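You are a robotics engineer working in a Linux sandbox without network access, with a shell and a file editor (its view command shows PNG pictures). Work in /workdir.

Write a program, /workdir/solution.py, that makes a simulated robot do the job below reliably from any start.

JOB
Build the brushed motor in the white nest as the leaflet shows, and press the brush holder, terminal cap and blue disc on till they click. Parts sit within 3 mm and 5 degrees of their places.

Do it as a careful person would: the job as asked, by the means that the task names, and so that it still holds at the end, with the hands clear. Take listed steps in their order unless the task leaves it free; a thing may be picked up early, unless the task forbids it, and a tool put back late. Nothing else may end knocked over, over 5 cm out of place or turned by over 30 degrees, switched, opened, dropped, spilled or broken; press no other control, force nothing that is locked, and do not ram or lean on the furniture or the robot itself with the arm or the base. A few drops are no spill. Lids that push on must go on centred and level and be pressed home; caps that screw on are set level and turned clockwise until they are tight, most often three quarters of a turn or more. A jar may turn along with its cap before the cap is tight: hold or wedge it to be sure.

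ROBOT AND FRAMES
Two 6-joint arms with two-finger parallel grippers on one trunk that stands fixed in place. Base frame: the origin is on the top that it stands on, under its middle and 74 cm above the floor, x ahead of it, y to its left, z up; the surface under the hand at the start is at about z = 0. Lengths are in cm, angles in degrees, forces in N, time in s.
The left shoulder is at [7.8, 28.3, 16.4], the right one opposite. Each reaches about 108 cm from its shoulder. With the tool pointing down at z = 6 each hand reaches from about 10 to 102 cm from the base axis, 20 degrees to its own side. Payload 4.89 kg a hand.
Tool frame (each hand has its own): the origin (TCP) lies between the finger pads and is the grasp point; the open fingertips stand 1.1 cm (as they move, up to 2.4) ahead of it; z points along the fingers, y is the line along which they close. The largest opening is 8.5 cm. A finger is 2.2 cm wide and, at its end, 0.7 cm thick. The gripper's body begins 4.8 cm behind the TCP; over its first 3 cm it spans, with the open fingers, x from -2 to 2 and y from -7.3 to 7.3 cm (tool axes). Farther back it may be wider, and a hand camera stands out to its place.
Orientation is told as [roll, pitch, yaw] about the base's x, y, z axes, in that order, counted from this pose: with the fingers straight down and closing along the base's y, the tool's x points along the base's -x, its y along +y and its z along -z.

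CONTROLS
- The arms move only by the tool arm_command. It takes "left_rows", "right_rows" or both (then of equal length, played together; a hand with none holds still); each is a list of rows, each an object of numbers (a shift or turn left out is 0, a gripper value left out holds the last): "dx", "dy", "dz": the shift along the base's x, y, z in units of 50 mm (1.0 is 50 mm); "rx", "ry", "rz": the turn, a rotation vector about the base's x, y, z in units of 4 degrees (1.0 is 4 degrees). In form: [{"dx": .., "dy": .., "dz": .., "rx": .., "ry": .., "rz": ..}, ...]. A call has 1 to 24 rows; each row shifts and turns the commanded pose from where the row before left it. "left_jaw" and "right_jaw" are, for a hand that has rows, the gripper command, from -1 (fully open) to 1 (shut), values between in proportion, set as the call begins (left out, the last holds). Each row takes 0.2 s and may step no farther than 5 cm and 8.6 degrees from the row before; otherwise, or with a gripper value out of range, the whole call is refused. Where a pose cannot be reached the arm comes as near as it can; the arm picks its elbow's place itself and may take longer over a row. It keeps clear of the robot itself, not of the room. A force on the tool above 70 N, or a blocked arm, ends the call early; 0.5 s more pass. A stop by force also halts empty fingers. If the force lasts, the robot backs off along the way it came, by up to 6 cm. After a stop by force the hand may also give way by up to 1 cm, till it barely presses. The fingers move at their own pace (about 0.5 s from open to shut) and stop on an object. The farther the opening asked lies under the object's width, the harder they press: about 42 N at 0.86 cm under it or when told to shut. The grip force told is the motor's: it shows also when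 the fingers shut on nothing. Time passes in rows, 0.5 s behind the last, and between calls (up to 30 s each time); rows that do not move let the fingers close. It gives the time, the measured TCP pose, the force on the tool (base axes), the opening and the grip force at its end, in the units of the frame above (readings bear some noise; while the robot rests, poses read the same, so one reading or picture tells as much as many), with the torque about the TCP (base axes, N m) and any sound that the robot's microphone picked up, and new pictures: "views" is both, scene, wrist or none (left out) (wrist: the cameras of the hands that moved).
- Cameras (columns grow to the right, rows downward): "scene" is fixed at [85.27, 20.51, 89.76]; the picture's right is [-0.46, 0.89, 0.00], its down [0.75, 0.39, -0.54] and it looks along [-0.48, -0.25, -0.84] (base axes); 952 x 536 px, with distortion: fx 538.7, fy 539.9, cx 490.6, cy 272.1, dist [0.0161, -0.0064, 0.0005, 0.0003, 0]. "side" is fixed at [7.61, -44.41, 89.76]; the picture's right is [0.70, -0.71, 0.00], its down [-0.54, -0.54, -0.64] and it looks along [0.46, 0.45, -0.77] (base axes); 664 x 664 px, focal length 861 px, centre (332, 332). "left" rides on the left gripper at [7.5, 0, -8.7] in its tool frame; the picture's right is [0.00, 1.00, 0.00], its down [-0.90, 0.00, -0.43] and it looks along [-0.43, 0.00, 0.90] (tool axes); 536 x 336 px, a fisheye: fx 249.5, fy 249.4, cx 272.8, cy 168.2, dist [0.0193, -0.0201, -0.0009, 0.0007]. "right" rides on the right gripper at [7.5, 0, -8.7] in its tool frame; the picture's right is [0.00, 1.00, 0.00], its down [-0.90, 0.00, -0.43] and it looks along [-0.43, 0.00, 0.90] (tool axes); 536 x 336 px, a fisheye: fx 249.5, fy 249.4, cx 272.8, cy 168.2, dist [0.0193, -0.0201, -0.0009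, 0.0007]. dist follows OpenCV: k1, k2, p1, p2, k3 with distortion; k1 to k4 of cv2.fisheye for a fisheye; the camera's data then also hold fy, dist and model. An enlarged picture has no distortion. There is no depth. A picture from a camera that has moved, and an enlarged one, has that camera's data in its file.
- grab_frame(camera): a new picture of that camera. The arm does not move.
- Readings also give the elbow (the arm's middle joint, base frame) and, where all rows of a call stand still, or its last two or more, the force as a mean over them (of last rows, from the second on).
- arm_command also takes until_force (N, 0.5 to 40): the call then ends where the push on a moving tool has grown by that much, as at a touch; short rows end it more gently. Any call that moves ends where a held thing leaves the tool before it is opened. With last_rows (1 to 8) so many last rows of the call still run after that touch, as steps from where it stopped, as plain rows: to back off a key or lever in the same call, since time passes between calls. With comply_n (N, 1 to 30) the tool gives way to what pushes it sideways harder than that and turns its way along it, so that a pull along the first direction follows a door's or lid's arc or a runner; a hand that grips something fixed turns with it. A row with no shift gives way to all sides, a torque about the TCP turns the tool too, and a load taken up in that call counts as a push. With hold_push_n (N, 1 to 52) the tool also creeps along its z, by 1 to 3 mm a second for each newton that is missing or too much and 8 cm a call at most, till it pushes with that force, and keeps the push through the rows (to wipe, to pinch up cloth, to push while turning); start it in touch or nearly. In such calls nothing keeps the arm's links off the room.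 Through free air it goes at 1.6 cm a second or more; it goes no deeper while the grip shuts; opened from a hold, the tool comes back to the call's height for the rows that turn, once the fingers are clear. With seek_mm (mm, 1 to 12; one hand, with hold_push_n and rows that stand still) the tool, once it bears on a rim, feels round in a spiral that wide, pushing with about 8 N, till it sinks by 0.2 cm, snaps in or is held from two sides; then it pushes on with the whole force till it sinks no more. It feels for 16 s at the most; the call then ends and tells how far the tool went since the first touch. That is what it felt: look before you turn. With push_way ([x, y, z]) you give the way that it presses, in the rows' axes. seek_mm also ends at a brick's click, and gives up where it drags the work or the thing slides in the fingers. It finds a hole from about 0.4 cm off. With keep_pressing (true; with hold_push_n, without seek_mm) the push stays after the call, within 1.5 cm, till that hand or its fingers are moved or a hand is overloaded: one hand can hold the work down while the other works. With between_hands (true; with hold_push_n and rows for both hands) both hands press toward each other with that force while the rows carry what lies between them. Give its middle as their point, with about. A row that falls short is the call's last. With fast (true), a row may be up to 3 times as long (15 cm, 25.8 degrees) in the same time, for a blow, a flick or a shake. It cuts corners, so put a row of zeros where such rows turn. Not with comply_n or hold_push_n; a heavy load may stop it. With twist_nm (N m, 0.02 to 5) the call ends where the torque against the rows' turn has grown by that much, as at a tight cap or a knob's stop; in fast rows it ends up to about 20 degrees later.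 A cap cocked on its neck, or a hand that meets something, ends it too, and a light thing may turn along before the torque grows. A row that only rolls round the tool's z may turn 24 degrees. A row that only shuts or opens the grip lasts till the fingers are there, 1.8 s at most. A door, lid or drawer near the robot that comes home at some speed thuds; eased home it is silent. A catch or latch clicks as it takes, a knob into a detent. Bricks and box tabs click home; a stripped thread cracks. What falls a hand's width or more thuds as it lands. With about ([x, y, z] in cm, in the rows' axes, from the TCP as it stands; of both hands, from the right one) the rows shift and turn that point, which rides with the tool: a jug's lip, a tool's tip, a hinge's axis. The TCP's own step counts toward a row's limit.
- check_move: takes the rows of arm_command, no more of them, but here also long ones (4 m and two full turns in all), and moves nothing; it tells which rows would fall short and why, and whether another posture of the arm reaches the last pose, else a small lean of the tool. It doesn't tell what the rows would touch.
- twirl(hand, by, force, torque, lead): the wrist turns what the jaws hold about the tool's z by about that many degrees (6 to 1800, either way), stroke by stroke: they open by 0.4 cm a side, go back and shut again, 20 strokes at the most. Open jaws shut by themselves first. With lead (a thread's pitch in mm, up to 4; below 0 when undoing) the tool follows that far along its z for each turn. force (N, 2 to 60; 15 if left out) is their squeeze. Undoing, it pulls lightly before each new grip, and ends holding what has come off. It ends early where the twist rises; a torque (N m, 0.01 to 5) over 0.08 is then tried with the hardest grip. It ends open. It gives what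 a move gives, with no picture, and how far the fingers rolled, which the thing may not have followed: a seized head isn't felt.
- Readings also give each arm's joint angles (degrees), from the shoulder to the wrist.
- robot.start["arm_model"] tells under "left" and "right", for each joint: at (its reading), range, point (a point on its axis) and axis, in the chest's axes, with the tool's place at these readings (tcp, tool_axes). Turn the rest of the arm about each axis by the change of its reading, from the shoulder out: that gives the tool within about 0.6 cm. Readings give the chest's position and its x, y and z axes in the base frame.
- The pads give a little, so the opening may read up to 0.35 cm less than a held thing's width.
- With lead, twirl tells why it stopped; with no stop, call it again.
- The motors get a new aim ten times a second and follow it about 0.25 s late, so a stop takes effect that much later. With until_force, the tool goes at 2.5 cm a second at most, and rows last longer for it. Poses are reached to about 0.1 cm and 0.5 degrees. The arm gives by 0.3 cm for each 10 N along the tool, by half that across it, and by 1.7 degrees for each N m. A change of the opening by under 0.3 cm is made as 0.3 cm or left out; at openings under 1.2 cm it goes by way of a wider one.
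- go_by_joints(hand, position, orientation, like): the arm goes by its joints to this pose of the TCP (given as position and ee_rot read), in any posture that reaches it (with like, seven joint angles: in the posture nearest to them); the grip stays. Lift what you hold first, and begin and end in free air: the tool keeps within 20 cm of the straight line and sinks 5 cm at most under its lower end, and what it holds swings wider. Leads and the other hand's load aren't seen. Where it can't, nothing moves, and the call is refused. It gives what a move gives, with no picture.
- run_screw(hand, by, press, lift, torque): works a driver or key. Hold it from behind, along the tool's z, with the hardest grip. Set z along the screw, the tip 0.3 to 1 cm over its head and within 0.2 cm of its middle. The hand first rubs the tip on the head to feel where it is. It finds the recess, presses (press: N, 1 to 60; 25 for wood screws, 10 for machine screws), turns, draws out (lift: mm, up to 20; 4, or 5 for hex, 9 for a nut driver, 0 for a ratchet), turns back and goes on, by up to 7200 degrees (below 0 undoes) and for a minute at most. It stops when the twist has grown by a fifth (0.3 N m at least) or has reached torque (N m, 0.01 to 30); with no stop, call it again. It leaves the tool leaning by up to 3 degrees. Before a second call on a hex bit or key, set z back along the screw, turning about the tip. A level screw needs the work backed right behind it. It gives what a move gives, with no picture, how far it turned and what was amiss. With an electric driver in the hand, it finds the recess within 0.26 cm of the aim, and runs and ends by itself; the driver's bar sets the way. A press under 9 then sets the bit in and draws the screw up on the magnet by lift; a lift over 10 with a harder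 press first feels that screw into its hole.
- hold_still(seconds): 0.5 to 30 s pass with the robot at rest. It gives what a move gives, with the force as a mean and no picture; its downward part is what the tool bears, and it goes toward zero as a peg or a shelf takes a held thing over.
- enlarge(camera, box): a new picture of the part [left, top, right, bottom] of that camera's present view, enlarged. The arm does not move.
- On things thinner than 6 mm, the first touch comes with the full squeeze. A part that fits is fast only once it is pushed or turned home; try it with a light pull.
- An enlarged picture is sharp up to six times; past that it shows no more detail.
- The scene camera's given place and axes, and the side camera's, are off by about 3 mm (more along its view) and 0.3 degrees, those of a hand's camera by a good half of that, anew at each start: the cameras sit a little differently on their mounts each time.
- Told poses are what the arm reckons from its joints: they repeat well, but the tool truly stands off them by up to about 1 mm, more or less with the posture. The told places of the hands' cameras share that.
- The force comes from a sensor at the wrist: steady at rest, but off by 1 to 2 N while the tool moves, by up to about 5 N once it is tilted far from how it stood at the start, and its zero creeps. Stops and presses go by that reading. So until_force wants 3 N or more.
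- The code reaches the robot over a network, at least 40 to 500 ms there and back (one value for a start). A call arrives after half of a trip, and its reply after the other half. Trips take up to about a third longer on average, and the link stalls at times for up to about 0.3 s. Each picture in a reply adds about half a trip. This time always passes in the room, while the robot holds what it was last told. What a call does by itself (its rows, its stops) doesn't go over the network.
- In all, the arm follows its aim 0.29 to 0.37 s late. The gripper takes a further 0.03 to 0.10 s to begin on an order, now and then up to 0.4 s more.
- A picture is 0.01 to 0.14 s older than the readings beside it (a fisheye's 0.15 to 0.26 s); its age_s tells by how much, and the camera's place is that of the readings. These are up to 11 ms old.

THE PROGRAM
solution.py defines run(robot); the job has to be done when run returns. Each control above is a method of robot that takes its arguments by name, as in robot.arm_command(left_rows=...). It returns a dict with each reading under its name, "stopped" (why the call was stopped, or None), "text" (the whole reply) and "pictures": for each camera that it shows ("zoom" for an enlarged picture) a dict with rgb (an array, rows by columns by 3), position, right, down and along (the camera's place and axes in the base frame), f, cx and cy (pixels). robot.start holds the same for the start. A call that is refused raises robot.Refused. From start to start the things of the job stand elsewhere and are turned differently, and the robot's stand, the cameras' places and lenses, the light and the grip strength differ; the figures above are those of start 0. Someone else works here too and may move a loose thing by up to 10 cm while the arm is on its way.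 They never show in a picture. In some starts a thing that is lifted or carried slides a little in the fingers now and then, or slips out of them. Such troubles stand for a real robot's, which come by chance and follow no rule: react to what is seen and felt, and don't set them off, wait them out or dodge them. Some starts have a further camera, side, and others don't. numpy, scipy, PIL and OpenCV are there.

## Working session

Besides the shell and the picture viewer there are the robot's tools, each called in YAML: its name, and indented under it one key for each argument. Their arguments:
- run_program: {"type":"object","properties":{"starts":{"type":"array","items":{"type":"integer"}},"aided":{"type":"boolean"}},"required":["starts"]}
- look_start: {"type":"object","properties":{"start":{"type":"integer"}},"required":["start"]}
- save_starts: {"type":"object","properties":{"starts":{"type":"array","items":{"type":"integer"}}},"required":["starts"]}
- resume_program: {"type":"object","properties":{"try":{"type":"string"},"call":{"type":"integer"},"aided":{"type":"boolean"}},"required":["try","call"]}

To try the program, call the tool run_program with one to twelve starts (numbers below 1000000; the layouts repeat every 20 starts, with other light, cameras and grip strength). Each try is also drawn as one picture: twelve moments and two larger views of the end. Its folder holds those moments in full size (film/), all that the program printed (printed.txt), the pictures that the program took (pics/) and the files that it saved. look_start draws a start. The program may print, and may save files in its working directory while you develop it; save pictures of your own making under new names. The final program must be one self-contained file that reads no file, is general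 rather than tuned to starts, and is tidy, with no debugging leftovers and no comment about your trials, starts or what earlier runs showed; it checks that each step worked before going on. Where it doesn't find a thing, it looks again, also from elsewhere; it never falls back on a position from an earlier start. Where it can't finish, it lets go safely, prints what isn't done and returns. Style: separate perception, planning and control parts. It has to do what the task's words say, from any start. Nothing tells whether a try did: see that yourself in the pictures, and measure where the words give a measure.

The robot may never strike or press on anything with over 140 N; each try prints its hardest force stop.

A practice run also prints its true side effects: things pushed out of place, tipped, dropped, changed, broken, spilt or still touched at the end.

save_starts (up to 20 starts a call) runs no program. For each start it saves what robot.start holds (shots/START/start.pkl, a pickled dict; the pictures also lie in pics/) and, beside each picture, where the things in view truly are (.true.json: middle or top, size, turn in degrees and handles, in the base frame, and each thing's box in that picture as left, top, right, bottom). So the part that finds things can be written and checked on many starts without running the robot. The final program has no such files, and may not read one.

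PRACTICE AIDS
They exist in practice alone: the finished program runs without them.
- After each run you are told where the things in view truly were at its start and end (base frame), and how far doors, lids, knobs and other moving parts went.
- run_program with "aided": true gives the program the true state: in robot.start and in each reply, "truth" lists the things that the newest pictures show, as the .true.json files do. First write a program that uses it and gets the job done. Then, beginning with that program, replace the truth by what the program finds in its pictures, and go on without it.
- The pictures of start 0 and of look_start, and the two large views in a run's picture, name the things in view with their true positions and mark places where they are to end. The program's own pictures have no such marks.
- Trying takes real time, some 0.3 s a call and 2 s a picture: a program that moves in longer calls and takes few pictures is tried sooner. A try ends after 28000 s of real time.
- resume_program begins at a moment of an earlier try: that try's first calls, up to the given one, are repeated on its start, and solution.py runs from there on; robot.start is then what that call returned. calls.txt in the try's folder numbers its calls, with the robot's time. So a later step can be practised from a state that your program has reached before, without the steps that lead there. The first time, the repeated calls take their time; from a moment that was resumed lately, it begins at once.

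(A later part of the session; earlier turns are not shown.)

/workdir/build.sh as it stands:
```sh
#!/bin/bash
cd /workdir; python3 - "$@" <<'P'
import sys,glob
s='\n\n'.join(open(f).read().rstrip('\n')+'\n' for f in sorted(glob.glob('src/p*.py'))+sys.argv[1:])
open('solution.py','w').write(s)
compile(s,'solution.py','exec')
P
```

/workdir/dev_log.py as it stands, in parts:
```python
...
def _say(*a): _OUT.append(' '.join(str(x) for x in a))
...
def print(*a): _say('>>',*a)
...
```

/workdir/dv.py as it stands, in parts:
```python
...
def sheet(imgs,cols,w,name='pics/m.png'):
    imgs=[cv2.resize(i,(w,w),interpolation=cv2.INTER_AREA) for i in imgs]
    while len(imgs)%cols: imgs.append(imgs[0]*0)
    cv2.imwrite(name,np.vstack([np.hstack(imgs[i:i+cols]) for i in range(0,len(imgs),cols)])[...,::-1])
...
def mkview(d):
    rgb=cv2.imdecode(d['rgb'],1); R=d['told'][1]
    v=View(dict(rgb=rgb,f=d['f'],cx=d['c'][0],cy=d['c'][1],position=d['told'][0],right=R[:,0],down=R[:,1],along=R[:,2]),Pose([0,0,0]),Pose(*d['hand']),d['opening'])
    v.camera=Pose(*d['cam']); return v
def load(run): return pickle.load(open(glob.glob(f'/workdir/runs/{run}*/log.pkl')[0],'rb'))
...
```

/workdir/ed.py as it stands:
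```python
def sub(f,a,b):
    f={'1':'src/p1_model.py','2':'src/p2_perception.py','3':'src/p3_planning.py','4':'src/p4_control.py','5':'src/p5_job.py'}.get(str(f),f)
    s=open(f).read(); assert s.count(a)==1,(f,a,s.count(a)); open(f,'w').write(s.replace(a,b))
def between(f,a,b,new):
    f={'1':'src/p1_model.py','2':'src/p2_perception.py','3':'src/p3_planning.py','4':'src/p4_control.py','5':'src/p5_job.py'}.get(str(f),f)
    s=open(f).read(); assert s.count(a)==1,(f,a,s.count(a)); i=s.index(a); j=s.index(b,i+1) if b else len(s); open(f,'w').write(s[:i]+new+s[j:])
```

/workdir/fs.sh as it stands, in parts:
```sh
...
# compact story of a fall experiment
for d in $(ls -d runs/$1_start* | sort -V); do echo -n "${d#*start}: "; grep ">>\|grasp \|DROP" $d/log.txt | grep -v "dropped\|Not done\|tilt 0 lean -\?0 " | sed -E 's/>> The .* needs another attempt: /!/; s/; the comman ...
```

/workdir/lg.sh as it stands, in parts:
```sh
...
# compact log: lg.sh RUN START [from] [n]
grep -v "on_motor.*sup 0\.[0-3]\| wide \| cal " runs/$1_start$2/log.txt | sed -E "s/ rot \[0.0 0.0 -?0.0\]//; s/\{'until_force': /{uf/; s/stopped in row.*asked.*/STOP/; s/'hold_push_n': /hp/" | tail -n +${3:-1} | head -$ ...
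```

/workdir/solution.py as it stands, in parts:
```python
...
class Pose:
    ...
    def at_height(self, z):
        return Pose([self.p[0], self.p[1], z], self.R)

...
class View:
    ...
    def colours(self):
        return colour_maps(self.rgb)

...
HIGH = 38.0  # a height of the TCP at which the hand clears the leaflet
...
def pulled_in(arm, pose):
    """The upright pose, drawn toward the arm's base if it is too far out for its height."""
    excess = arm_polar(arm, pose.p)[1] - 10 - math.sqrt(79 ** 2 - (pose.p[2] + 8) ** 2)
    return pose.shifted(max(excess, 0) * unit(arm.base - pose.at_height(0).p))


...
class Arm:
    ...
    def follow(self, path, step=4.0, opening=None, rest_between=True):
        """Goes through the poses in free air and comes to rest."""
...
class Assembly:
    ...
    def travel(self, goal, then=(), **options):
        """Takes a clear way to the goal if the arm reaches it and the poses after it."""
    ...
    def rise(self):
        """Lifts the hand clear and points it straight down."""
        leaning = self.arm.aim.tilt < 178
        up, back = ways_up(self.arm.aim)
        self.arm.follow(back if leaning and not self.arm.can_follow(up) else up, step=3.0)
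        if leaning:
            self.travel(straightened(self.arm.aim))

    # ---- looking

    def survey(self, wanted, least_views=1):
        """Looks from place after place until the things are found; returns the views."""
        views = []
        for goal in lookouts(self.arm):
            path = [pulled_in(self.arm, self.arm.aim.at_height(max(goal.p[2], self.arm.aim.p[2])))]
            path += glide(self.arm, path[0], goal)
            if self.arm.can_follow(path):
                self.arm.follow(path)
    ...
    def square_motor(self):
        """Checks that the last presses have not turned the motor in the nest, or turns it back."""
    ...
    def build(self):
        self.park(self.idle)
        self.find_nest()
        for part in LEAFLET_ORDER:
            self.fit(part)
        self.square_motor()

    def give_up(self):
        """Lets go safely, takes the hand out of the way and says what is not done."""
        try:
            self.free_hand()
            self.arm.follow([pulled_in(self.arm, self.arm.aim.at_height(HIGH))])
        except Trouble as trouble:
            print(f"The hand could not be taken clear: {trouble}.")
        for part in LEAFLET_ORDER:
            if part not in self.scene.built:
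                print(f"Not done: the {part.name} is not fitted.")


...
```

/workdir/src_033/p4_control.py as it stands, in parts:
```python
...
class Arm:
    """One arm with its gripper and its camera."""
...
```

View /workdir/pics/m.png

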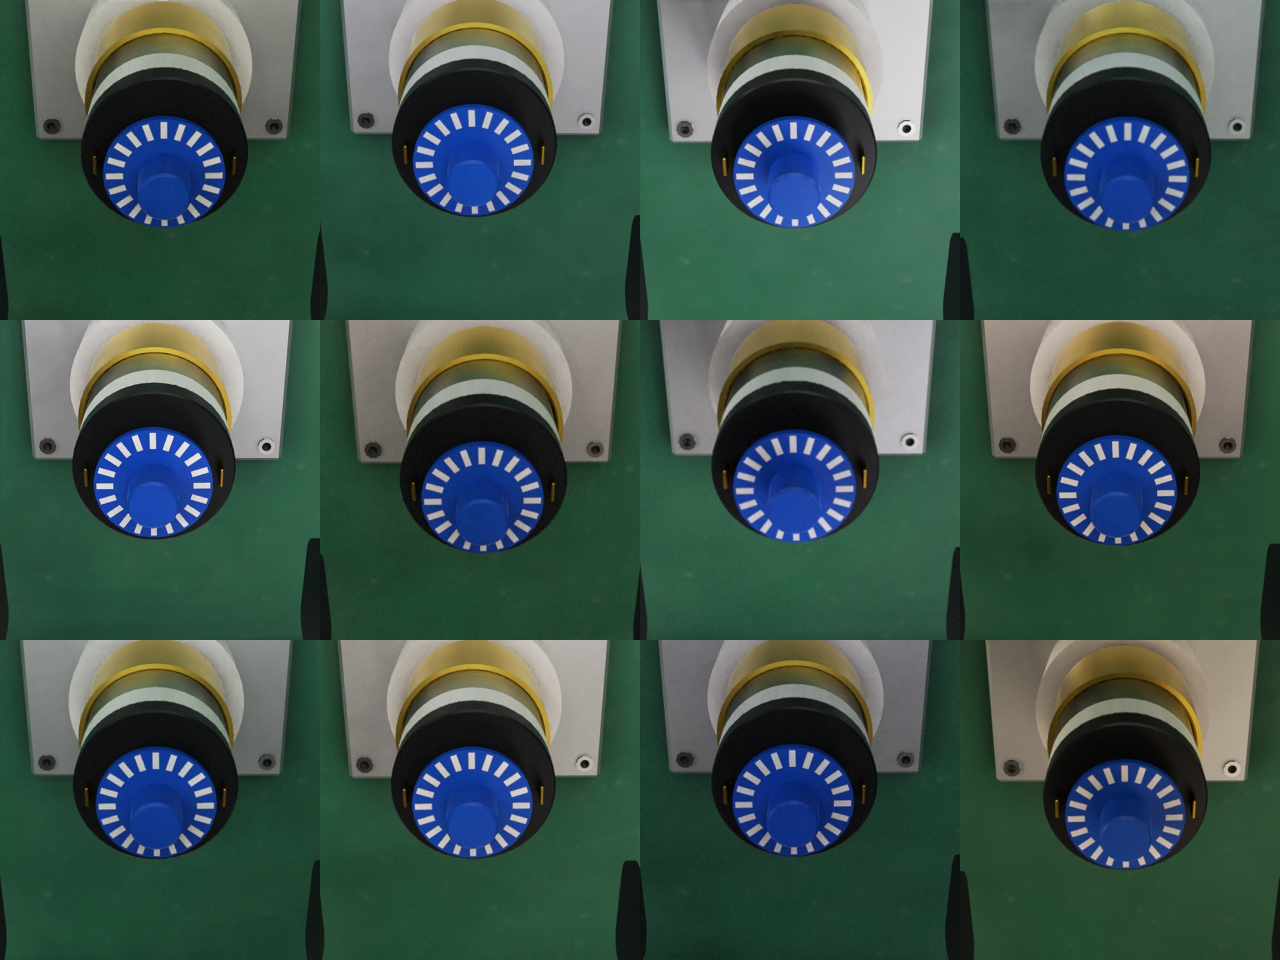

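```bash
cd /workdir; python3 - <<'E'
from ed import *
sub(5,'''    # ---- looking
''','''    def withdraw(self):
        """Takes the hand well above the work."""
        self.travel(pulled_in(self.arm, self.arm.aim.at_height(HIGH)))

    # ---- looking
''')
sub(5,'''        self.square_motor()

''','''        self.square_motor()
        self.withdraw()

''')
sub(5,'''            self.arm.follow([pulled_in(self.arm, self.arm.aim.at_height(HIGH))])
''','''            self.withdraw()
''')
E
./build.sh; cp solution.py clean_036.py; diff clean_035.py clean_036.py
```

```text
1431a1432,1435
>     def withdraw(self):
>         """Takes the hand well above the work."""
>         self.travel(pulled_in(self.arm, self.arm.aim.at_height(HIGH)))
> 
1756a1761
>         self.withdraw()
1762c1767
<             self.arm.follow([pulled_in(self.arm, self.arm.aim.at_height(HIGH))])
---
>             self.withdraw()
```

run_program:
  starts: [224,225,226,227,228,229,230,231,232,233,234,235]

```text
start 224: the program ran to its end; ended at 301 s after 193 calls; force stops 0; side effects: none; picture: runs/036_start224/film.png
truly, at the start (base frame, cm): large motor can middle [26.0, -11.2, 3.0], turned -36.0 degrees; flux sleeve middle [24.4, 6.9, 1.6], turned -175.0 degrees; ferrite magnet ring middle [25.3, 15.1, 1.8], turned 26.0 degrees; large wound rotor middle [42.0, -19.0, 6.3], turned -90.0 degrees; brush holder middle [40.0, 7.2, 0.8], turned -88.0 degrees; terminal cap middle [47.9, -9.6, 0.8], turned 118.0 degrees; speed sensor disc middle [9.4, -17.6, 0.7], turned -30.0 degrees; leaflet middle [62.5, -8.1, 13.3], turned -89.0 degrees; parts bin middle [70.5, -53.0, 3.0], turned -87.0 degrees; parts bin middle [70.5, 43.0, 3.0], turned -93.0 degrees
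truly, at the end (base frame, cm): large motor can middle [37.0, -5.0, 6.2], turned -36.0 degrees; flux sleeve middle [37.0, -5.0, 6.0], turned 151.0 degrees; ferrite magnet ring middle [37.0, -5.0, 6.0], turned -4.0 degrees; large wound rotor middle [37.0, -5.1, 7.2], turned -75.0 degrees; brush holder middle [37.0, -5.0, 9.6], turned -91.0 degrees; terminal cap middle [37.0, -5.0, 10.9], turned 91.0 degrees; speed sensor disc middle [37.0, -5.1, 12.6], turned -39.0 degrees; leaflet middle [62.5, -8.1, 13.3], turned -89.0 degrees
The motor is built.

start 225: the program ran to its end; ended at 293 s after 194 calls; force stops 0; side effects: none; picture: runs/036_start225/film.png
truly, at the start (base frame, cm): large motor can middle [25.4, 22.8, 3.0], turned 71.0 degrees; flux sleeve middle [17.5, 19.8, 1.6], turned -5.0 degrees; ferrite magnet ring middle [11.4, 6.5, 1.8], turned 48.0 degrees; large wound rotor middle [27.0, -4.0, 6.3], turned -90.0 degrees; brush holder middle [34.2, -8.8, 0.8], turned -102.0 degrees; terminal cap middle [6.4, -10.3, 0.8], turned 141.0 degrees; speed sensor disc middle [14.3, -15.6, 0.7], turned 73.0 degrees; parts bin middle [55.5, 58.0, 3.0], turned -93.0 degrees; leaflet middle [41.7, 22.3, 13.3], turned -83.0 degrees; parts bin middle [55.5, -38.0, 3.0], turned -87.0 degrees
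truly, at the end (base frame, cm): large motor can middle [22.0, 10.0, 6.2], turned 55.0 degrees; flux sleeve middle [22.0, 10.0, 6.0], turned -19.0 degrees; ferrite magnet ring middle [22.0, 10.0, 6.0], turned 19.0 degrees; large wound rotor middle [22.0, 10.0, 7.2], turned -75.0 degrees; brush holder middle [22.0, 10.0, 9.6], turned -92.0 degrees; terminal cap middle [22.0, 10.0, 10.9], turned 90.0 degrees; speed sensor disc middle [22.0, 10.0, 12.6], turned 89.0 degrees; leaflet middle [41.7, 22.3, 13.3], turned -83.0 degrees
The motor is built.

start 226: the simulator could not run this start; take another

start 227: the program ran to its end; ended at 427 s after 276 calls; force stops 0; side effects: none; picture: runs/036_start227/film.png
truly, at the start (base frame, cm): large motor can middle [43.6, -7.8, 3.0], turned -126.0 degrees; flux sleeve middle [31.7, 10.2, 1.6], turned 94.0 degrees; ferrite magnet ring middle [35.9, 17.5, 1.8], turned 162.0 degrees; large wound rotor middle [42.0, -19.0, 6.3], turned -90.0 degrees; brush holder middle [13.5, 1.8, 0.8], turned -6.0 degrees; terminal cap middle [27.7, -34.2, 0.8], turned -85.0 degrees; speed sensor disc middle [25.4, 6.7, 0.7], turned -38.0 degrees; parts bin middle [70.5, 43.0, 3.0], turned -93.0 degrees; leaflet middle [63.2, 1.8, 13.3], turned -74.0 degrees
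truly, at the end (base frame, cm): large motor can middle [37.0, -5.0, 6.2], turned -123.0 degrees; flux sleeve middle [37.0, -5.0, 6.0], turned 75.0 degrees; ferrite magnet ring middle [37.0, -5.0, 6.0], turned 149.0 degrees; large wound rotor middle [36.9, -4.9, 7.2], turned -69.0 degrees; brush holder middle [37.0, -5.0, 9.6], turned -91.0 degrees; terminal cap middle [37.0, -5.0, 10.9], turned -90.0 degrees; speed sensor disc middle [37.0, -4.9, 12.6], turned -37.0 degrees; leaflet middle [63.2, 1.8, 13.3], turned -74.0 degrees
The rotor needs another attempt: stopped in row 5 (right hand): the held thing left the tool; the commanded pose is now the measured one.
The motor is built.

start 228: the program ran to its end; ended at 304 s after 207 calls; force stops 0; side effects: none; picture: runs/036_start228/film.png
truly, at the start (base frame, cm): large motor can middle [27.6, -4.0, 3.0], turned -160.0 degrees; flux sleeve middle [38.5, 20.8, 1.6], turned 160.0 degrees; ferrite magnet ring middle [28.4, 33.3, 1.8], turned 169.0 degrees; large wound rotor middle [37.0, -4.0, 6.3], turned -90.0 degrees; brush holder middle [34.4, -21.7, 0.8], turned -58.0 degrees; terminal cap middle [41.7, 8.8, 0.8], turned 96.0 degrees; speed sensor disc middle [22.9, -13.7, 0.7], turned -43.0 degrees; leaflet middle [58.4, 13.2, 13.3], turned -96.0 degrees; parts bin middle [65.5, -38.0, 3.0], turned -87.0 degrees; parts bin middle [65.5, 58.0, 3.0], turned -93.0 degrees
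truly, at the end (base frame, cm): large motor can middle [32.0, 10.0, 6.2], turned -160.0 degrees; flux sleeve middle [31.9, 10.0, 6.0], turned 162.0 degrees; ferrite magnet ring middle [32.0, 10.0, 6.0], turned 169.0 degrees; large wound rotor middle [32.0, 10.0, 7.2], turned -78.0 degrees; brush holder middle [32.0, 10.0, 9.6], turned -93.0 degrees; terminal cap middle [32.0, 10.0, 10.9], turned 90.0 degrees; speed sensor disc middle [32.0, 10.0, 12.6], turned -19.0 degrees; leaflet middle [58.4, 13.2, 13.3], turned -96.0 degrees
The brush holder needs another attempt: stopped in row 16 (right hand): the held thing left the tool; the commanded pose is now the measured one.
The motor is built.

start 229: the program ran to its end; ended at 273 s after 189 calls; force stops 0; side effects: none; picture: runs/036_start229/film.png
truly, at the start (base frame, cm): large motor can middle [27.0, 7.1, 3.0], turned 180.0 degrees; flux sleeve middle [26.2, -12.4, 1.6], turned 13.0 degrees; ferrite magnet ring middle [20.5, -2.4, 1.8], turned 0.0 degrees; large wound rotor middle [42.0, -19.0, 6.3], turned -90.0 degrees; brush holder middle [49.3, 6.8, 0.8], turned -61.0 degrees; terminal cap middle [34.5, -30.6, 0.8], turned -49.0 degrees; speed sensor disc middle [41.6, 9.1, 0.7], turned 57.0 degrees; leaflet middle [66.1, -5.6, 13.3], turned -89.0 degrees; parts bin middle [70.5, 43.0, 3.0], turned -93.0 degrees
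truly, at the end (base frame, cm): large motor can middle [37.0, -5.0, 6.2], turned 164.0 degrees; flux sleeve middle [37.0, -5.0, 6.0], turned 14.0 degrees; ferrite magnet ring middle [37.0, -5.0, 6.0], turned -11.0 degrees; large wound rotor middle [36.9, -5.0, 7.2], turned -75.0 degrees; brush holder middle [37.0, -5.0, 9.6], turned -90.0 degrees; terminal cap middle [37.0, -5.0, 10.9], turned 90.0 degrees; speed sensor disc middle [36.9, -5.0, 12.6], turned 54.0 degrees; leaflet middle [66.1, -5.6, 13.3], turned -89.0 degrees
The motor is built.

start 230: the program ran to its end; ended at 284 s after 204 calls; force stops 0; side effects: none; picture: runs/036_start230/film.png
truly, at the start (base frame, cm): large motor can middle [29.4, 21.1, 3.0], turned 166.0 degrees; flux sleeve middle [27.4, 37.0, 1.6], turned -94.0 degrees; ferrite magnet ring middle [12.4, 22.9, 1.8], turned -124.0 degrees; large wound rotor middle [27.0, -4.0, 6.3], turned -90.0 degrees; brush holder middle [32.3, -12.2, 0.8], turned 142.0 degrees; terminal cap middle [21.9, -18.9, 0.8], turned 23.0 degrees; speed sensor disc middle [12.5, 16.0, 0.7], turned -101.0 degrees; leaflet middle [49.2, 10.5, 13.3], turned -91.0 degrees; parts bin middle [55.5, 58.0, 3.0], turned -93.0 degrees
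truly, at the end (base frame, cm): large motor can middle [22.0, 10.0, 6.2], turned 157.0 degrees; flux sleeve middle [22.0, 10.0, 6.0], turned -93.0 degrees; ferrite magnet ring middle [22.0, 10.0, 6.0], turned -135.0 degrees; large wound rotor middle [22.0, 9.9, 7.2], turned -75.0 degrees; brush holder middle [22.0, 10.0, 9.6], turned -90.0 degrees; terminal cap middle [22.0, 10.0, 10.9], turned 90.0 degrees; speed sensor disc middle [22.0, 9.9, 12.6], turned -108.0 degrees; leaflet middle [49.2, 10.5, 13.3], turned -91.0 degrees
The can needs another attempt: stopped in row 6 (right hand): the held thing left the tool; the commanded pose is now the measured one.
The motor is built.

start 231: the program ran to its end; ended at 434 s after 287 calls; force stops 0; side effects: none; picture: runs/036_start231/film.png
truly, at the start (base frame, cm): large motor can middle [19.3, 20.7, 3.0], turned 100.0 degrees; flux sleeve middle [28.5, 19.2, 1.6], turned -28.0 degrees; ferrite magnet ring middle [28.4, 9.1, 1.8], turned -30.0 degrees; large wound rotor middle [27.0, -14.0, 6.3], turned -90.0 degrees; brush holder middle [2.9, -27.2, 0.8], turned 45.0 degrees; terminal cap middle [-0.8, -12.6, 0.8], turned -83.0 degrees; speed sensor disc middle [12.7, -10.6, 0.7], turned 153.0 degrees; leaflet middle [50.6, 7.6, 13.3], turned -96.0 degrees; parts bin middle [55.5, -48.0, 3.0], turned -87.0 degrees; parts bin middle [55.5, 48.0, 3.0], turned -93.0 degrees
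truly, at the end (base frame, cm): large motor can middle [22.0, 0.0, 6.2], turned 88.0 degrees; flux sleeve middle [22.0, 0.0, 6.0], turned -29.0 degrees; ferrite magnet ring middle [22.1, 0.0, 6.0], turned -29.0 degrees; large wound rotor middle [22.0, 0.0, 7.2], turned -74.0 degrees; brush holder middle [22.0, 0.0, 9.6], turned 90.0 degrees; terminal cap middle [22.0, 0.0, 10.9], turned -89.0 degrees; speed sensor disc middle [22.0, 0.0, 12.6], turned 144.0 degrees; leaflet middle [50.6, 7.6, 13.3], turned -96.0 degrees
The motor is built.

start 232: the program ran to its end; ended at 300 s after 203 calls; force stops 0; side effects: none; picture: runs/036_start232/film.png
truly, at the start (base frame, cm): large motor can middle [40.6, 4.0, 3.0], turned 106.0 degrees; flux sleeve middle [32.8, 40.2, 1.6], turned 171.0 degrees; ferrite magnet ring middle [10.6, 14.2, 1.8], turned -136.0 degrees; large wound rotor middle [37.0, -4.0, 6.3], turned -90.0 degrees; brush holder middle [37.2, -12.1, 0.8], turned -48.0 degrees; terminal cap middle [15.9, 6.8, 0.8], turned 68.0 degrees; speed sensor disc middle [22.3, 15.0, 0.7], turned -6.0 degrees; leaflet middle [60.0, 18.1, 13.3], turned -99.0 degrees; parts bin middle [65.5, 58.0, 3.0], turned -93.0 degrees; parts bin middle [65.5, -38.0, 3.0], turned -87.0 degrees
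truly, at the end (base frame, cm): large motor can middle [32.0, 10.0, 6.2], turned 108.0 degrees; flux sleeve middle [32.0, 10.0, 6.0], turned 158.0 degrees; ferrite magnet ring middle [32.0, 10.0, 6.0], turned -154.0 degrees; large wound rotor middle [32.0, 10.0, 7.2], turned -75.0 degrees; brush holder middle [32.0, 10.0, 9.6], turned 90.0 degrees; terminal cap middle [32.0, 10.0, 10.9], turned 90.0 degrees; speed sensor disc middle [32.0, 10.0, 12.6], turned -19.0 degrees; leaflet middle [60.0, 18.1, 13.3], turned -99.0 degrees
The magnet ring needs another attempt: stopped in row 9 (right hand): the held thing left the tool; the commanded pose is now the measured one.
The motor is built.

start 233: the program ran to its end; ended at 292 s after 191 calls; force stops 0; side effects: none; picture: runs/036_start233/film.png
truly, at the start (base frame, cm): large motor can middle [11.1, 22.3, 3.0], turned -42.0 degrees; flux sleeve middle [19.0, 28.2, 1.6], turned -100.0 degrees; ferrite magnet ring middle [30.5, 7.4, 1.8], turned -50.0 degrees; large wound rotor middle [27.0, 1.0, 6.3], turned -90.0 degrees; brush holder middle [12.1, 4.2, 0.8], turned 130.0 degrees; terminal cap middle [13.2, -4.6, 0.8], turned 33.0 degrees; speed sensor disc middle [25.2, -14.5, 0.7], turned -126.0 degrees; leaflet middle [49.1, 20.2, 13.3], turned -100.0 degrees; parts bin middle [55.5, -33.0, 3.0], turned -87.0 degrees; parts bin middle [55.5, 63.0, 3.0], turned -93.0 degrees
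truly, at the end (base frame, cm): large motor can middle [22.0, 15.0, 6.2], turned -59.0 degrees; flux sleeve middle [22.0, 14.9, 6.0], turned -114.0 degrees; ferrite magnet ring middle [21.9, 14.9, 6.0], turned -36.0 degrees; large wound rotor middle [21.9, 14.9, 7.2], turned -74.0 degrees; brush holder middle [22.0, 15.0, 9.6], turned 89.0 degrees; terminal cap middle [22.0, 15.0, 10.9], turned 90.0 degrees; speed sensor disc middle [22.0, 14.9, 12.6], turned -104.0 degrees; leaflet middle [49.1, 20.2, 13.3], turned -100.0 degrees
The motor is built.

start 234: the program ran to its end; ended at 280 s after 199 calls; force stops 0; side effects: none; picture: runs/036_start234/film.png
truly, at the start (base frame, cm): large motor can middle [33.7, 5.7, 3.0], turned 13.0 degrees; flux sleeve middle [10.6, 28.1, 1.6], turned -157.0 degrees; ferrite magnet ring middle [25.9, 36.9, 1.8], turned -106.0 degrees; large wound rotor middle [27.0, 1.0, 6.3], turned -90.0 degrees; brush holder middle [33.9, 16.6, 0.8], turned 64.0 degrees; terminal cap middle [18.4, 4.0, 0.8], turned 14.0 degrees; speed sensor disc middle [19.1, -10.8, 0.7], turned -46.0 degrees; leaflet middle [50.3, 18.5, 13.3], turned -84.0 degrees; parts bin middle [55.5, 63.0, 3.0], turned -93.0 degrees
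truly, at the end (base frame, cm): large motor can middle [22.0, 15.0, 6.2], turned 28.0 degrees; flux sleeve middle [22.0, 15.0, 6.0], turned -172.0 degrees; ferrite magnet ring middle [22.1, 15.0, 6.0], turned -110.0 degrees; large wound rotor middle [22.0, 14.9, 7.2], turned -75.0 degrees; brush holder middle [22.0, 15.0, 9.6], turned 90.0 degrees; terminal cap middle [22.0, 15.0, 10.9], turned 90.0 degrees; speed sensor disc middle [22.0, 14.9, 12.6], turned -36.0 degrees; leaflet middle [50.3, 18.5, 13.3], turned -84.0 degrees
The can needs another attempt: it was not as it had been seen.
The motor is built.

start 235: the program ran to its end; ended at 500 s after 347 calls; force stops 0; side effects: none; picture: runs/036_start235/film.png
truly, at the start (base frame, cm): large motor can middle [14.9, 24.0, 3.0], turned -66.0 degrees; flux sleeve middle [23.2, 22.0, 1.6], turned -145.0 degrees; ferrite magnet ring middle [9.0, -9.2, 1.8], turned 69.0 degrees; large wound rotor middle [17.0, -9.0, 6.3], turned -90.0 degrees; brush holder middle [20.0, -19.7, 0.8], turned 93.0 degrees; terminal cap middle [25.1, -27.6, 0.8], turned -164.0 degrees; speed sensor disc middle [0.0, 11.7, 0.7], turned -19.0 degrees; parts bin middle [45.5, 53.0, 3.0], turned -93.0 degrees; leaflet middle [39.4, 16.0, 13.3], turned -91.0 degrees; parts bin middle [45.5, -43.0, 3.0], turned -87.0 degrees
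truly, at the end (base frame, cm): large motor can middle [12.0, 5.0, 6.2], turned -11.0 degrees; flux sleeve middle [12.0, 5.0, 6.0], turned -152.0 degrees; ferrite magnet ring middle [12.0, 5.0, 6.0], turned 82.0 degrees; large wound rotor middle [12.0, 5.1, 7.2], turned -60.0 degrees; brush holder middle [12.0, 5.0, 9.6], turned 90.0 degrees; terminal cap middle [12.0, 5.0, 10.9], turned 90.0 degrees; speed sensor disc middle [12.0, 5.1, 12.6], turned -1.0 degrees; leaflet middle [39.4, 16.0, 13.3], turned -91.0 degrees
The can needs another attempt: stopped in row 5 (right hand): the held thing left the tool; the commanded pose is now the measured one.
The flux sleeve needs another attempt: stopped in row 5 (right hand): the held thing left the tool; the commanded pose is now the measured one.
The motor is built.
```

```bash
cd /workdir; cat > dev_x.py <<'E'
# experiment: the true turn of holder, cap and can beside each close look
_pic=Arm.picture
def _picture(self,*a):
    v=_pic(self,*a); return v
_call=Arm.call
def _c(self,control,**k):
    r=_call(self,control,**k)
    if control=='enlarge' and r.get('truth'):
        T=r['truth']; T=T if isinstance(T,list) else T.get('things',T)
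        s=' '.join(f"{t.get('name')[-6:]}={[v for k,v in t.items() if 'turn' in k or 'yaw' in k]}" for t in T if any(w in t.get('name','') for w in ('brush','terminal','motor can')))
        _say('   truth',s)
    return r
Arm.call=_c
E
python3 - <<'E'
import json,glob
f=sorted(glob.glob('/workdir/shots/0/pics/*true.json'))[0]; print(str(json.load(open(f)))[:400])
E
./build.sh dev_log.py dev_x.py
```

```text
{'time_s': 0.0, 'things': [{'name': 'large motor can', 'centre': [35.1, 8.8, 3.0], 'size': [4.2, 4.2, 6.0], 'yaw': 99.0, 'tilt': 0, 'foot_top_z': [0.0, 6.0], 'box': [61, -77, 138, -7]}, {'name': 'flux sleeve', 'centre': [32.1, 18.2, 1.6], 'size': [4.7, 4.7, 3.2], 'yaw': -115.0, 'tilt': 0, 'foot_top_z': [0.0, 3.2], 'box': [125, -95, 185, -48]}, {'name': 'ferrite magnet ring', 'centre': [27.8, 10.4,
```

run_program:
  starts: [228,225,209,214]
  aided: true

```text
start 228: the program ran to its end; ended at 290 s after 188 calls; force stops 0; side effects: none; picture: runs/037_start228/film.png
truly, at the start (base frame, cm): large motor can middle [27.6, -4.0, 3.0], turned -160.0 degrees; flux sleeve middle [38.5, 20.8, 1.6], turned 160.0 degrees; ferrite magnet ring middle [28.4, 33.3, 1.8], turned 169.0 degrees; large wound rotor middle [37.0, -4.0, 6.3], turned -90.0 degrees; brush holder middle [34.4, -21.7, 0.8], turned -58.0 degrees; terminal cap middle [41.7, 8.8, 0.8], turned 96.0 degrees; speed sensor disc middle [22.9, -13.7, 0.7], turned -43.0 degrees; leaflet middle [58.4, 13.2, 13.3], turned -96.0 degrees; parts bin middle [65.5, -38.0, 3.0], turned -87.0 degrees; parts bin middle [65.5, 58.0, 3.0], turned -93.0 degrees
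truly, at the end (base frame, cm): large motor can middle [32.0, 9.9, 6.2], turned -160.0 degrees; flux sleeve middle [32.0, 10.0, 6.0], turned 161.0 degrees; ferrite magnet ring middle [32.0, 9.9, 6.0], turned 169.0 degrees; large wound rotor middle [32.0, 9.9, 7.2], turned -75.0 degrees; brush holder middle [32.0, 9.9, 9.6], turned 90.0 degrees; terminal cap middle [32.0, 9.9, 10.9], turned 90.0 degrees; speed sensor disc middle [32.0, 9.9, 12.6], turned -36.0 degrees; leaflet middle [58.4, 13.2, 13.3], turned -96.0 degrees

start 225: the program ran to its end; ended at 300 s after 196 calls; force stops 0; side effects: none; picture: runs/037_start225/film.png
truly, at the start (base frame, cm): large motor can middle [25.4, 22.8, 3.0], turned 71.0 degrees; flux sleeve middle [17.5, 19.8, 1.6], turned -5.0 degrees; ferrite magnet ring middle [11.4, 6.5, 1.8], turned 48.0 degrees; large wound rotor middle [27.0, -4.0, 6.3], turned -90.0 degrees; brush holder middle [34.2, -8.8, 0.8], turned -102.0 degrees; terminal cap middle [6.4, -10.3, 0.8], turned 141.0 degrees; speed sensor disc middle [14.3, -15.6, 0.7], turned 73.0 degrees; parts bin middle [55.5, 58.0, 3.0], turned -93.0 degrees; leaflet middle [41.7, 22.3, 13.3], turned -83.0 degrees; parts bin middle [55.5, -38.0, 3.0], turned -87.0 degrees
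truly, at the end (base frame, cm): large motor can middle [22.0, 10.0, 6.2], turned 55.0 degrees; flux sleeve middle [22.0, 10.0, 6.0], turned -20.0 degrees; ferrite magnet ring middle [22.0, 10.0, 6.0], turned 20.0 degrees; large wound rotor middle [22.0, 10.0, 7.2], turned -80.0 degrees; brush holder middle [22.0, 10.0, 9.6], turned -92.0 degrees; terminal cap middle [22.0, 10.0, 10.9], turned 90.0 degrees; speed sensor disc middle [22.0, 10.0, 12.6], turned 88.0 degrees; leaflet middle [41.7, 22.3, 13.3], turned -83.0 degrees

start 209: the program ran to its end; ended at 302 s after 197 calls; force stops 0; side effects: none; picture: runs/037_start209/film.png
truly, at the start (base frame, cm): large motor can middle [27.0, 7.1, 3.0], turned 180.0 degrees; flux sleeve middle [26.1, -12.4, 1.6], turned 13.0 degrees; ferrite magnet ring middle [20.5, -2.4, 1.8], turned 0.0 degrees; large wound rotor middle [42.0, -19.0, 6.3], turned -90.0 degrees; brush holder middle [49.3, 6.8, 0.8], turned -61.0 degrees; terminal cap middle [34.4, -30.6, 0.8], turned -49.0 degrees; speed sensor disc middle [41.6, 9.1, 0.7], turned 57.0 degrees; leaflet middle [66.1, -5.6, 13.3], turned -89.0 degrees; parts bin middle [70.5, 43.0, 3.0], turned -93.0 degrees
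truly, at the end (base frame, cm): large motor can middle [37.0, -5.0, 6.2], turned 150.0 degrees; flux sleeve middle [37.0, -5.0, 6.0], turned 13.0 degrees; ferrite magnet ring middle [37.0, -5.0, 6.0], turned -14.0 degrees; large wound rotor middle [37.0, -5.0, 7.2], turned -74.0 degrees; brush holder middle [37.0, -5.0, 9.6], turned -92.0 degrees; terminal cap middle [37.0, -5.0, 10.9], turned 90.0 degrees; speed sensor disc middle [37.0, -5.0, 12.6], turned 54.0 degrees; leaflet middle [66.1, -5.6, 13.3], turned -89.0 degrees
The can needs another attempt: it was not as it had been seen.

start 214: the program ran to its end; ended at 333 s after 188 calls; force stops 0; side effects: none; picture: runs/037_start214/film.png
truly, at the start (base frame, cm): large motor can middle [33.7, 5.7, 3.0], turned 13.0 degrees; flux sleeve middle [10.6, 28.1, 1.6], turned -157.0 degrees; ferrite magnet ring middle [25.9, 36.9, 1.8], turned -106.0 degrees; large wound rotor middle [27.0, 1.0, 6.3], turned -90.0 degrees; brush holder middle [34.0, 16.6, 0.8], turned 64.0 degrees; terminal cap middle [18.4, 4.0, 0.8], turned 14.0 degrees; speed sensor disc middle [19.1, -10.8, 0.7], turned -47.0 degrees; leaflet middle [50.3, 18.5, 13.3], turned -84.0 degrees; parts bin middle [55.5, 63.0, 3.0], turned -93.0 degrees
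truly, at the end (base frame, cm): large motor can middle [22.0, 15.0, 6.2], turned 12.0 degrees; flux sleeve middle [22.0, 14.9, 6.0], turned -171.0 degrees; ferrite magnet ring middle [22.1, 14.9, 6.0], turned -116.0 degrees; large wound rotor middle [22.0, 14.9, 7.2], turned -76.0 degrees; brush holder middle [22.0, 15.0, 9.6], turned 87.0 degrees; terminal cap middle [22.0, 15.0, 10.9], turned 90.0 degrees; speed sensor disc middle [22.0, 14.9, 12.6], turned -37.0 degrees; leaflet middle [50.3, 18.5, 13.3], turned -84.0 degrees
```

```bash
cd /workdir; cp clean_036.py solution.py; for s in 214 225; do echo "== $s"; awk '/standing brush/{f=1} f' runs/037_start$s/log.txt | grep -v " wide " | sed -E "s/ rot \[0.0 0.0 -?0.0\]//; s/\{'until_force': /{uf/; s/stopped in row.*asked.*/STOP/; s/'hold_push_n': /hp/; s/stopped in row.*/STOP/" | cut -c1-130 | head -60; done
```

```text
== 214
#25 standing brush holder [34.03 16.65 0.00] d [-0.05 0.15 0.00] sup 0.94 like 0.97 turn 64.2
   truth or can=[12.0] holder=[64.0] al cap=[14.0]
#26 standing brush holder [34.04 16.66 0.00] d [0.01 0.01 0.00] sup 0.94 like 0.97 turn 63.0
   t211 r [34.03 16.72 2.87] yaw 64 o 5.76 F [0.0 0.1 0.2] {uf5} 
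   t212 r [33.99 16.67 2.90] yaw 64 o 4.2 F [1.1 0.8 2.7]  
   truth or can=[12.0] holder=[64.0] al cap=[14.0]
#27 held brush holder [0.06 -0.04 2.85] d [0.08 0.01 -0.05] sup 0.95  turn 62.4
   truth or can=[12.0] holder=[92.0] al cap=[14.0]
#28 held brush holder [0.06 -0.04 2.86] d [-0.00 -0.00 0.01] rot [0.0 0.1 0.0] sup 0.89  turn -86.4
   t226 r [22.01 15.11 11.82] yaw 88 o 4.2 F [-0.7 -0.3 2.2] {uf8} STOP
   truth or can=[12.0] holder=[88.0] al cap=[14.0]
#29 held brush holder [0.06 -0.04 2.85] d [-0.00 0.00 -0.00] rot [-0.1 -0.1 -0.0] sup 0.81  turn 89.9
   t229 r [22.04 15.13 11.80] yaw 88 o 4.2 F [-1.6 -3.4 15.0] {hp15} 
   t231 r [22.04 15.12 11.79] yaw 88 o 4.2 F [-2.2 -5.0 26.2] {hp25} 
   t233 r [22.00 15.09 11.69] yaw 88 o 4.2 F [-2.9 -6.5 35.7] {hp35}  heard: snap
   truth or can=[12.0] holder=[88.0] al cap=[14.0]
#30 on_motor brush holder [22.06 14.96 8.82] d [-0.02 -0.05 0.02] sup 0.90  turn 89.3
   truth or can=[12.0] holder=[88.0] al cap=[14.0]
#31 standing terminal cap [18.48 4.07 0.00] d [-0.04 0.21 0.00] sup 0.94 like 1.00 turn 13.6
   truth or can=[12.0] holder=[88.0] al cap=[14.0]
#32 standing terminal cap [18.50 4.05 0.00] d [0.02 -0.01 0.00] sup 0.80 like 0.87 turn 13.4
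   t256 r [18.49 4.04 2.65] yaw 29 o 5.76 F [0.4 0.7 0.6] {uf5} 
   t258 r [18.49 4.03 2.66] yaw 29 o 4.05 F [0.0 0.1 0.4]  
   truth or can=[12.0] holder=[88.0] al cap=[14.0]
#33 held terminal cap [-0.02 -0.04 2.70] d [0.00 -0.06 0.04] rot [0.1 -0.2 0.0] sup 0.92  turn 13.3
   truth or can=[12.0] holder=[88.0] al cap=[90.0]
#34 held terminal cap [-0.03 -0.05 2.71] d [-0.01 -0.00 0.01] rot [-0.0 -0.3 -0.0] sup 0.94  turn 89.5
   t271 r [22.05 15.02 12.90] yaw -255 o 4.05 F [-0.5 0.6 1.4] {uf8} STOP
   truth or can=[12.0] holder=[87.0] al cap=[90.0]
#35 held terminal cap [-0.04 -0.05 2.72] d [-0.01 -0.00 0.01] rot [-0.1 -0.3 -0.0] sup 0.86  turn -90.0
   t274 r [22.09 15.04 12.88] yaw -255 o 4.05 F [-3.9 -1.1 16.6] {hp15} 
   t276 r [22.03 15.02 12.81] yaw -255 o 4.05 F [-4.0 -1.2 25.6] {hp25}  heard: snap
   truth or can=[12.0] holder=[88.0] al cap=[90.0]
#36 on_motor terminal cap [22.09 14.97 10.07] d [0.01 -0.04 -0.03] sup 0.97  turn -89.7
   truth or can=[12.0] holder=[88.0] al cap=[90.0]
#37 standing blue disc [19.20 -10.79 0.00] d [-0.04 0.11 0.00] sup 0.82 like 0.98 turn 7.4
   truth or can=[12.0] holder=[88.0] al cap=[90.0]
#38 standing blue disc [19.18 -10.79 0.00] d [-0.01 -0.01 0.00] sup 0.90 like 0.97 turn 7.4
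   t296 r [19.12 -10.80 2.82] yaw 45 o 2.75 F [-0.2 -0.7 0.0] {uf5} 
   t298 r [19.12 -10.79 2.83] yaw 45 o 1.21 F [0.2 -0.7 0.1]  
   truth or can=[12.0] holder=[88.0] al cap=[90.0]
#39 held blue disc [-0.02 -0.05 2.82] d [0.02 0.00 -0.01] rot [-0.0 0.1 0.0] sup 0.87  turn 7.7
   truth or can=[12.0] holder=[88.0] al cap=[90.0]
#40 held blue disc [-0.04 -0.05 2.84] d [-0.02 -0.00 0.02] rot [-0.0 -0.0 -0.0] sup 0.87  turn -0.5
   t308 r [22.02 15.04 15.55] yaw 55 o 1.21 F [-0.3 0.8 1.0] {uf8} STOP
   t312 r [22.02 15.01 14.86] yaw 55 o 1.21 F [0.3 0.2 3.0] {hp8, 'seek_mm': 2.0} STOP
   truth or can=[12.0] holder=[87.0] al cap=[90.0]
#41 held blue disc [0.01 -0.05 2.78] d [0.06 0.00 -0.06] rot [0.0 1.7 0.0] sup 0.90  turn -0.6
   t315 r [22.03 15.03 14.82] yaw 55 o 1.21 F [-0.5 -2.2 16.9] {hp15} 
   t317 r [22.02 14.99 14.73] yaw 55 o 1.21 F [-0.9 -4.1 26.2] {hp25}  heard: snap
   truth or can=[12.0] holder=[87.0] al cap=[90.0]
#42 on_motor blue disc [22.07 14.91 11.92] d [-0.02 -0.10 0.02] sup 0.85  turn -0.6
   truth or can=[12.0] holder=[87.0] al cap=[90.0]
#43 on_motor terminal cap [22.11 14.97 10.08] d [0.03 -0.04 -0.02] sup 0.91  turn -89.8
>> The motor is built.
real 765
== 225
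#25 standing brush holder [34.23 -8.77 0.00] d [-0.00 -0.01 0.00] sup 0.87 like 0.97 turn 78.4
   truth or can=[55.0] holder=[-102.0] al cap=[141.0]
#26 standing brush holder [34.20 -8.77 0.00] d [-0.03 -0.00 0.00] sup 0.91 like 0.97 turn 79.8
   t186 r [34.18 -8.76 2.71] yaw 78 o 5.68 F [-0.2 -0.9 0.2] {uf5} 
   t188 r [34.19 -8.75 2.76] yaw 78 o 4.22 F [0.5 0.2 0.6]  
   truth or can=[55.0] holder=[-102.0] al cap=[141.0]
#27 held brush holder [0.04 0.03 2.76] d [0.02 0.06 -0.00] rot [-0.0 0.2 0.0] sup 0.83  turn 79.7
   truth or can=[55.0] holder=[-92.0] al cap=[141.0]
#28 held brush holder [0.04 0.04 2.79] d [-0.00 0.00 0.03] rot [-0.0 -0.0 -0.0] sup 0.88  turn -89.8
   t200 r [22.05 10.02 11.75] yaw 88 o 4.22 F [-0.9 0.0 1.9] {uf8} STOP
   truth or can=[55.0] holder=[-92.0] al cap=[141.0]
#29 held brush holder [0.03 0.04 2.80] d [-0.01 0.00 0.01] rot [0.0 -0.2 -0.0] sup 0.82  turn 89.7
   t203 r [22.05 10.03 11.72] yaw 88 o 4.22 F [-2.7 -3.6 15.9] {hp15} 
   t205 r [22.02 10.01 11.63] yaw 88 o 4.22 F [-3.6 -6.2 25.7] {hp25}  heard: snap
   truth or can=[55.0] holder=[-92.0] al cap=[141.0]
#30 on_motor brush holder [21.99 9.97 8.80] d [0.02 -0.06 -0.00] sup 0.89  turn 89.1
   truth or can=[55.0] holder=[-92.0] al cap=[141.0]
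#31 standing terminal cap [6.40 -10.27 0.00] d [-0.02 0.00 0.00] sup 0.92 like 1.00 turn -38.5
   truth or can=[55.0] holder=[-92.0] al cap=[141.0]
#32 standing terminal cap [6.40 -10.29 0.00] d [0.00 -0.03 0.00] sup 0.96 like 1.00 turn -38.7
   t223 r [6.42 -10.27 2.55] yaw -234 o 5.81 F [0.4 -0.7 0.5] {uf5} 
   t225 r [6.43 -10.26 2.57] yaw -233 o 4.05 F [0.6 -1.0 0.0]  
   truth or can=[55.0] holder=[-92.0] al cap=[141.0]
#33 held terminal cap [0.00 0.04 2.60] d [0.00 -0.01 0.03] rot [0.0 -0.1 0.0] sup 0.94  turn -38.7
   truth or can=[55.0] holder=[-92.0] al cap=[90.0]
#34 held terminal cap [-0.02 0.04 2.61] d [-0.02 0.00 0.01] rot [0.0 -0.6 0.0] sup 0.91  turn 90.0
   t236 r [22.04 10.06 12.83] yaw 75 o 4.05 F [0.9 -1.6 1.2] {uf8} STOP
   truth or can=[55.0] holder=[-92.0] al cap=[90.0]
#35 held terminal cap [-0.04 0.04 2.62] d [-0.02 0.00 0.01] rot [-0.0 -0.2 -0.0] sup 0.82  turn -90.0
   t239 r [22.07 10.08 12.80] yaw 75 o 4.05 F [-0.6 -4.0 15.1] {hp15} 
   t241 r [22.05 10.09 12.53] yaw 75 o 4.05 F [0.7 -3.3 23.6] {hp25} 
   truth or can=[55.0] holder=[-92.0] al cap=[90.0]
#36 on_motor terminal cap [21.98 10.02 10.23] d [0.00 -0.01 0.13] sup 0.91  turn 89.5
   t252 r [21.97 9.98 13.67] yaw 90 o 1.77 F [-0.6 0.2 1.6] {uf8} STOP
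   t254 r [22.01 10.01 13.65] yaw 90 o 1.8 F [-3.1 -4.4 20.3] {hp20} 
   t256 r [21.97 9.96 13.54] yaw 90 o 1.8 F [-1.8 -6.6 31.9] {hp30}  heard: snap
   truth or can=[55.0] holder=[-92.0] al cap=[90.0]
#37 on_motor terminal cap [22.00 10.01 10.08] d [0.03 -0.02 -0.02] sup 0.89  turn 89.4
   truth or can=[55.0] holder=[-92.0] al cap=[90.0]
#38 standing blue disc [14.27 -15.59 0.00] d [0.01 -0.00 0.00] sup 0.80 like 0.98 turn 0.6
   truth or can=[55.0] holder=[-92.0] al cap=[90.0]
#39 standing blue disc [14.21 -15.57 0.00] d [-0.06 0.02 0.00] sup 0.87 like 0.97 turn 0.6
   t272 r [14.22 -15.54 2.87] yaw 45 o 2.69 F [-0.5 -0.3 0.0] {uf5} 
   t274 r [14.19 -15.56 2.89] yaw 45 o 1.16 F [-0.1 0.3 -0.2]  
   truth or can=[55.0] holder=[-92.0] al cap=[90.0]
#40 held blue disc [0.02 0.04 2.85] d [0.04 0.06 -0.04] rot [0.0 0.1 0.0] sup 0.82  turn 0.7
   truth or can=[55.0] holder=[-92.0] al cap=[90.0]
#41 held blue disc [-0.00 0.04 2.89] d [-0.02 -0.00 0.04] rot [0.0 -0.1 0.0] sup 0.88  turn -0.2
   t283 r [22.06 10.00 14.89] yaw 62 o 1.16 F [0.6 1.3 1.9] {uf8} STOP
   truth or can=[55.0] holder=[-92.0] al cap=[90.0]
#42 held blue disc [0.02 0.04 2.86] d [0.02 0.00 -0.03] rot [0.0 0.1 0.0] sup 0.84  turn -0.2
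   t286 r [22.08 10.03 14.86] yaw 62 o 1.16 F [-0.7 0.0 14.9] {hp15} 
   t288 r [22.05 10.04 14.70] yaw 62 o 1.16 F [-0.2 -3.5 23.5] {hp25}  heard: snap
   truth or can=[55.0] holder=[-92.0] al cap=[90.0]
#43 on_motor blue disc [21.99 9.99 11.93] d [0.01 -0.04 0.03] sup 0.80  turn -1.9
   truth or can=[55.0] holder=[-92.0] al cap=[90.0]
#44 on_motor terminal cap [22.01 10.01 10.06] d [0.03 -0.02 -0.04] sup 0.91  turn 89.3
>> The motor is built.
real 735
```

```bash
cd /workdir; cat dv.py; cat > t21.py <<'E'
from dv import *
ims=[]
for run,i in (('037_start214',29),('037_start225',29),('037_start228',29)):
    L=load(run); i=[k for k,e in enumerate(L) if e.get('part')=='brush holder' and e['kind']=='measure_held'][-1]
    v=mkview(L[i]['view']); ims.append(v.rgb); 
    ims.append(np.dstack([v.colours['orange']]*3).__mul__(255).astype(np.uint8))
sheet(ims[::2]+ims[1::2],3,450)
E
python3 t21.py; cmp solution.py clean_036.py
```

```text
"""dev helpers"""
import glob,pickle,json,numpy as np,cv2
exec('\n'.join(open(f).read() for f in sorted(glob.glob('/workdir/src/p[123]*.py'))),globals())
np.set_printoptions(precision=3,suppress=True,linewidth=200)
KEY={'can':'motor can','flux sleeve':'sleeve','magnet ring':'magnet','rotor':'rotor','brush holder':'brush','terminal cap':'terminal','blue disc':'disc'}
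def true_xy(T,part):
    if part is NEST: return true_xy(T,ROTOR)+[-5,14]
    return np.array([t for m,t in T.items() if KEY[part.name] in m][0]['centre'][:2])
def draw(view,part,pose,img=None,others=(),col=(255,0,0),k=1):
    img=cv2.resize(view.rgb,None,fx=k,fy=k) if img is None else img
    o=Outline(view,part,pose,others)
    for u in view.pixels(pose.to_outer(o.points)): cv2.circle(img,tuple(np.round((u*k+(k-1)/2)*8).astype(int)),6,col,-1,cv2.LINE_AA,3)
    return img
def sheet(imgs,cols,w,name='pics/m.png'):
    imgs=[cv2.resize(i,(w,w),interpolation=cv2.INTER_AREA) for i in imgs]
    while len(imgs)%cols: imgs.append(imgs[0]*0)
    cv2.imwrite(name,np.vstack([np.hstack(imgs[i:i+cols]) for i in range(0,len(imgs),cols)])[...,::-1])
def label(img,t): cv2.putText(img,t,(4,22),0,.7,(255,255,0),2); return img
PARTS={p.name:p for p in (NEST,*LEAFLET_ORDER)}
def mkview(d):
    rgb=cv2.imdecode(d['rgb'],1); R=d['told'][1]
    v=View(dict(rgb=rgb,f=d['f'],cx=d['c'][0],cy=d['c'][1],position=d['told'][0],right=R[:,0],down=R[:,1],along=R[:,2]),Pose([0,0,0]),Pose(*d['hand']),d['opening'])
    v.camera=Pose(*d['cam']); return v
def load(run): return pickle.load(open(glob.glob(f'/workdir/runs/{run}*/log.pkl')[0],'rb'))
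def shown(e):
    v=mkview(e['view'])
    if 'pose' not in e: return v.rgb
    pose=Pose(*e['pose'])
    if e['kind']=='measure_held': pose=v.hand@pose
    return draw(v,PARTS[e['part']],pose)
def unwrap_ring(v,pose,r,z,w=.3,n=360):
    a=np.radians(np.arange(0,360,360/n)); rr=np.linspace(r+w,r-w,121)
    P=np.stack([rr[:,None]*np.cos(a),rr[:,None]*np.sin(a),z+0*rr[:,None]*a],-1)
    P=Pose(pose.p,pose.R@turn([0,0,bearing(pose.to_inner(v.camera.p))])).to_outer(P)
    im=sample(v.rgb,v.pixels(P)).copy(); im[60,::6]=(255,0,0); im[40,::30]=(0,255,255); im[80,::30]=(0,255,255); return im
def votes(pairs,rmax,z0,z1,res=.01,half=None):
    r=np.arange(.1,rmax,res); z=np.arange(z0,z1,res); acc=0
    for v,pose in pairs:
        pose=Pose(pose.p,pose.R@turn([0,0,bearing(pose.to_inner(v.camera.p))]))
        for a in (range(0,360,12) if half is None else range(-half,half+1,6)):
            o=heading(a); P=pose.to_outer(r[None,:,None]*o+z[:,None,None]*UP); uv=v.pixels(P); t=unit(v.pixels(P+.01*(pose.R@np.cross(UP,o)))-uv)
            c=v.contrast(uv,t[...,::-1]*[1,-1]); acc=acc+c/(c+.01)
    acc/=len(pairs)*(30 if half is None else len(range(-half,half+1,6))); pk=np.argwhere(acc==ndimage.maximum_filter(acc,7))
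    return [(round(float(r[j]),2),round(float(z[i]),2),round(float(acc[i,j]),2)) for i,j in sorted(pk,key=lambda p:-acc[tuple(p)])[:8]],acc
```

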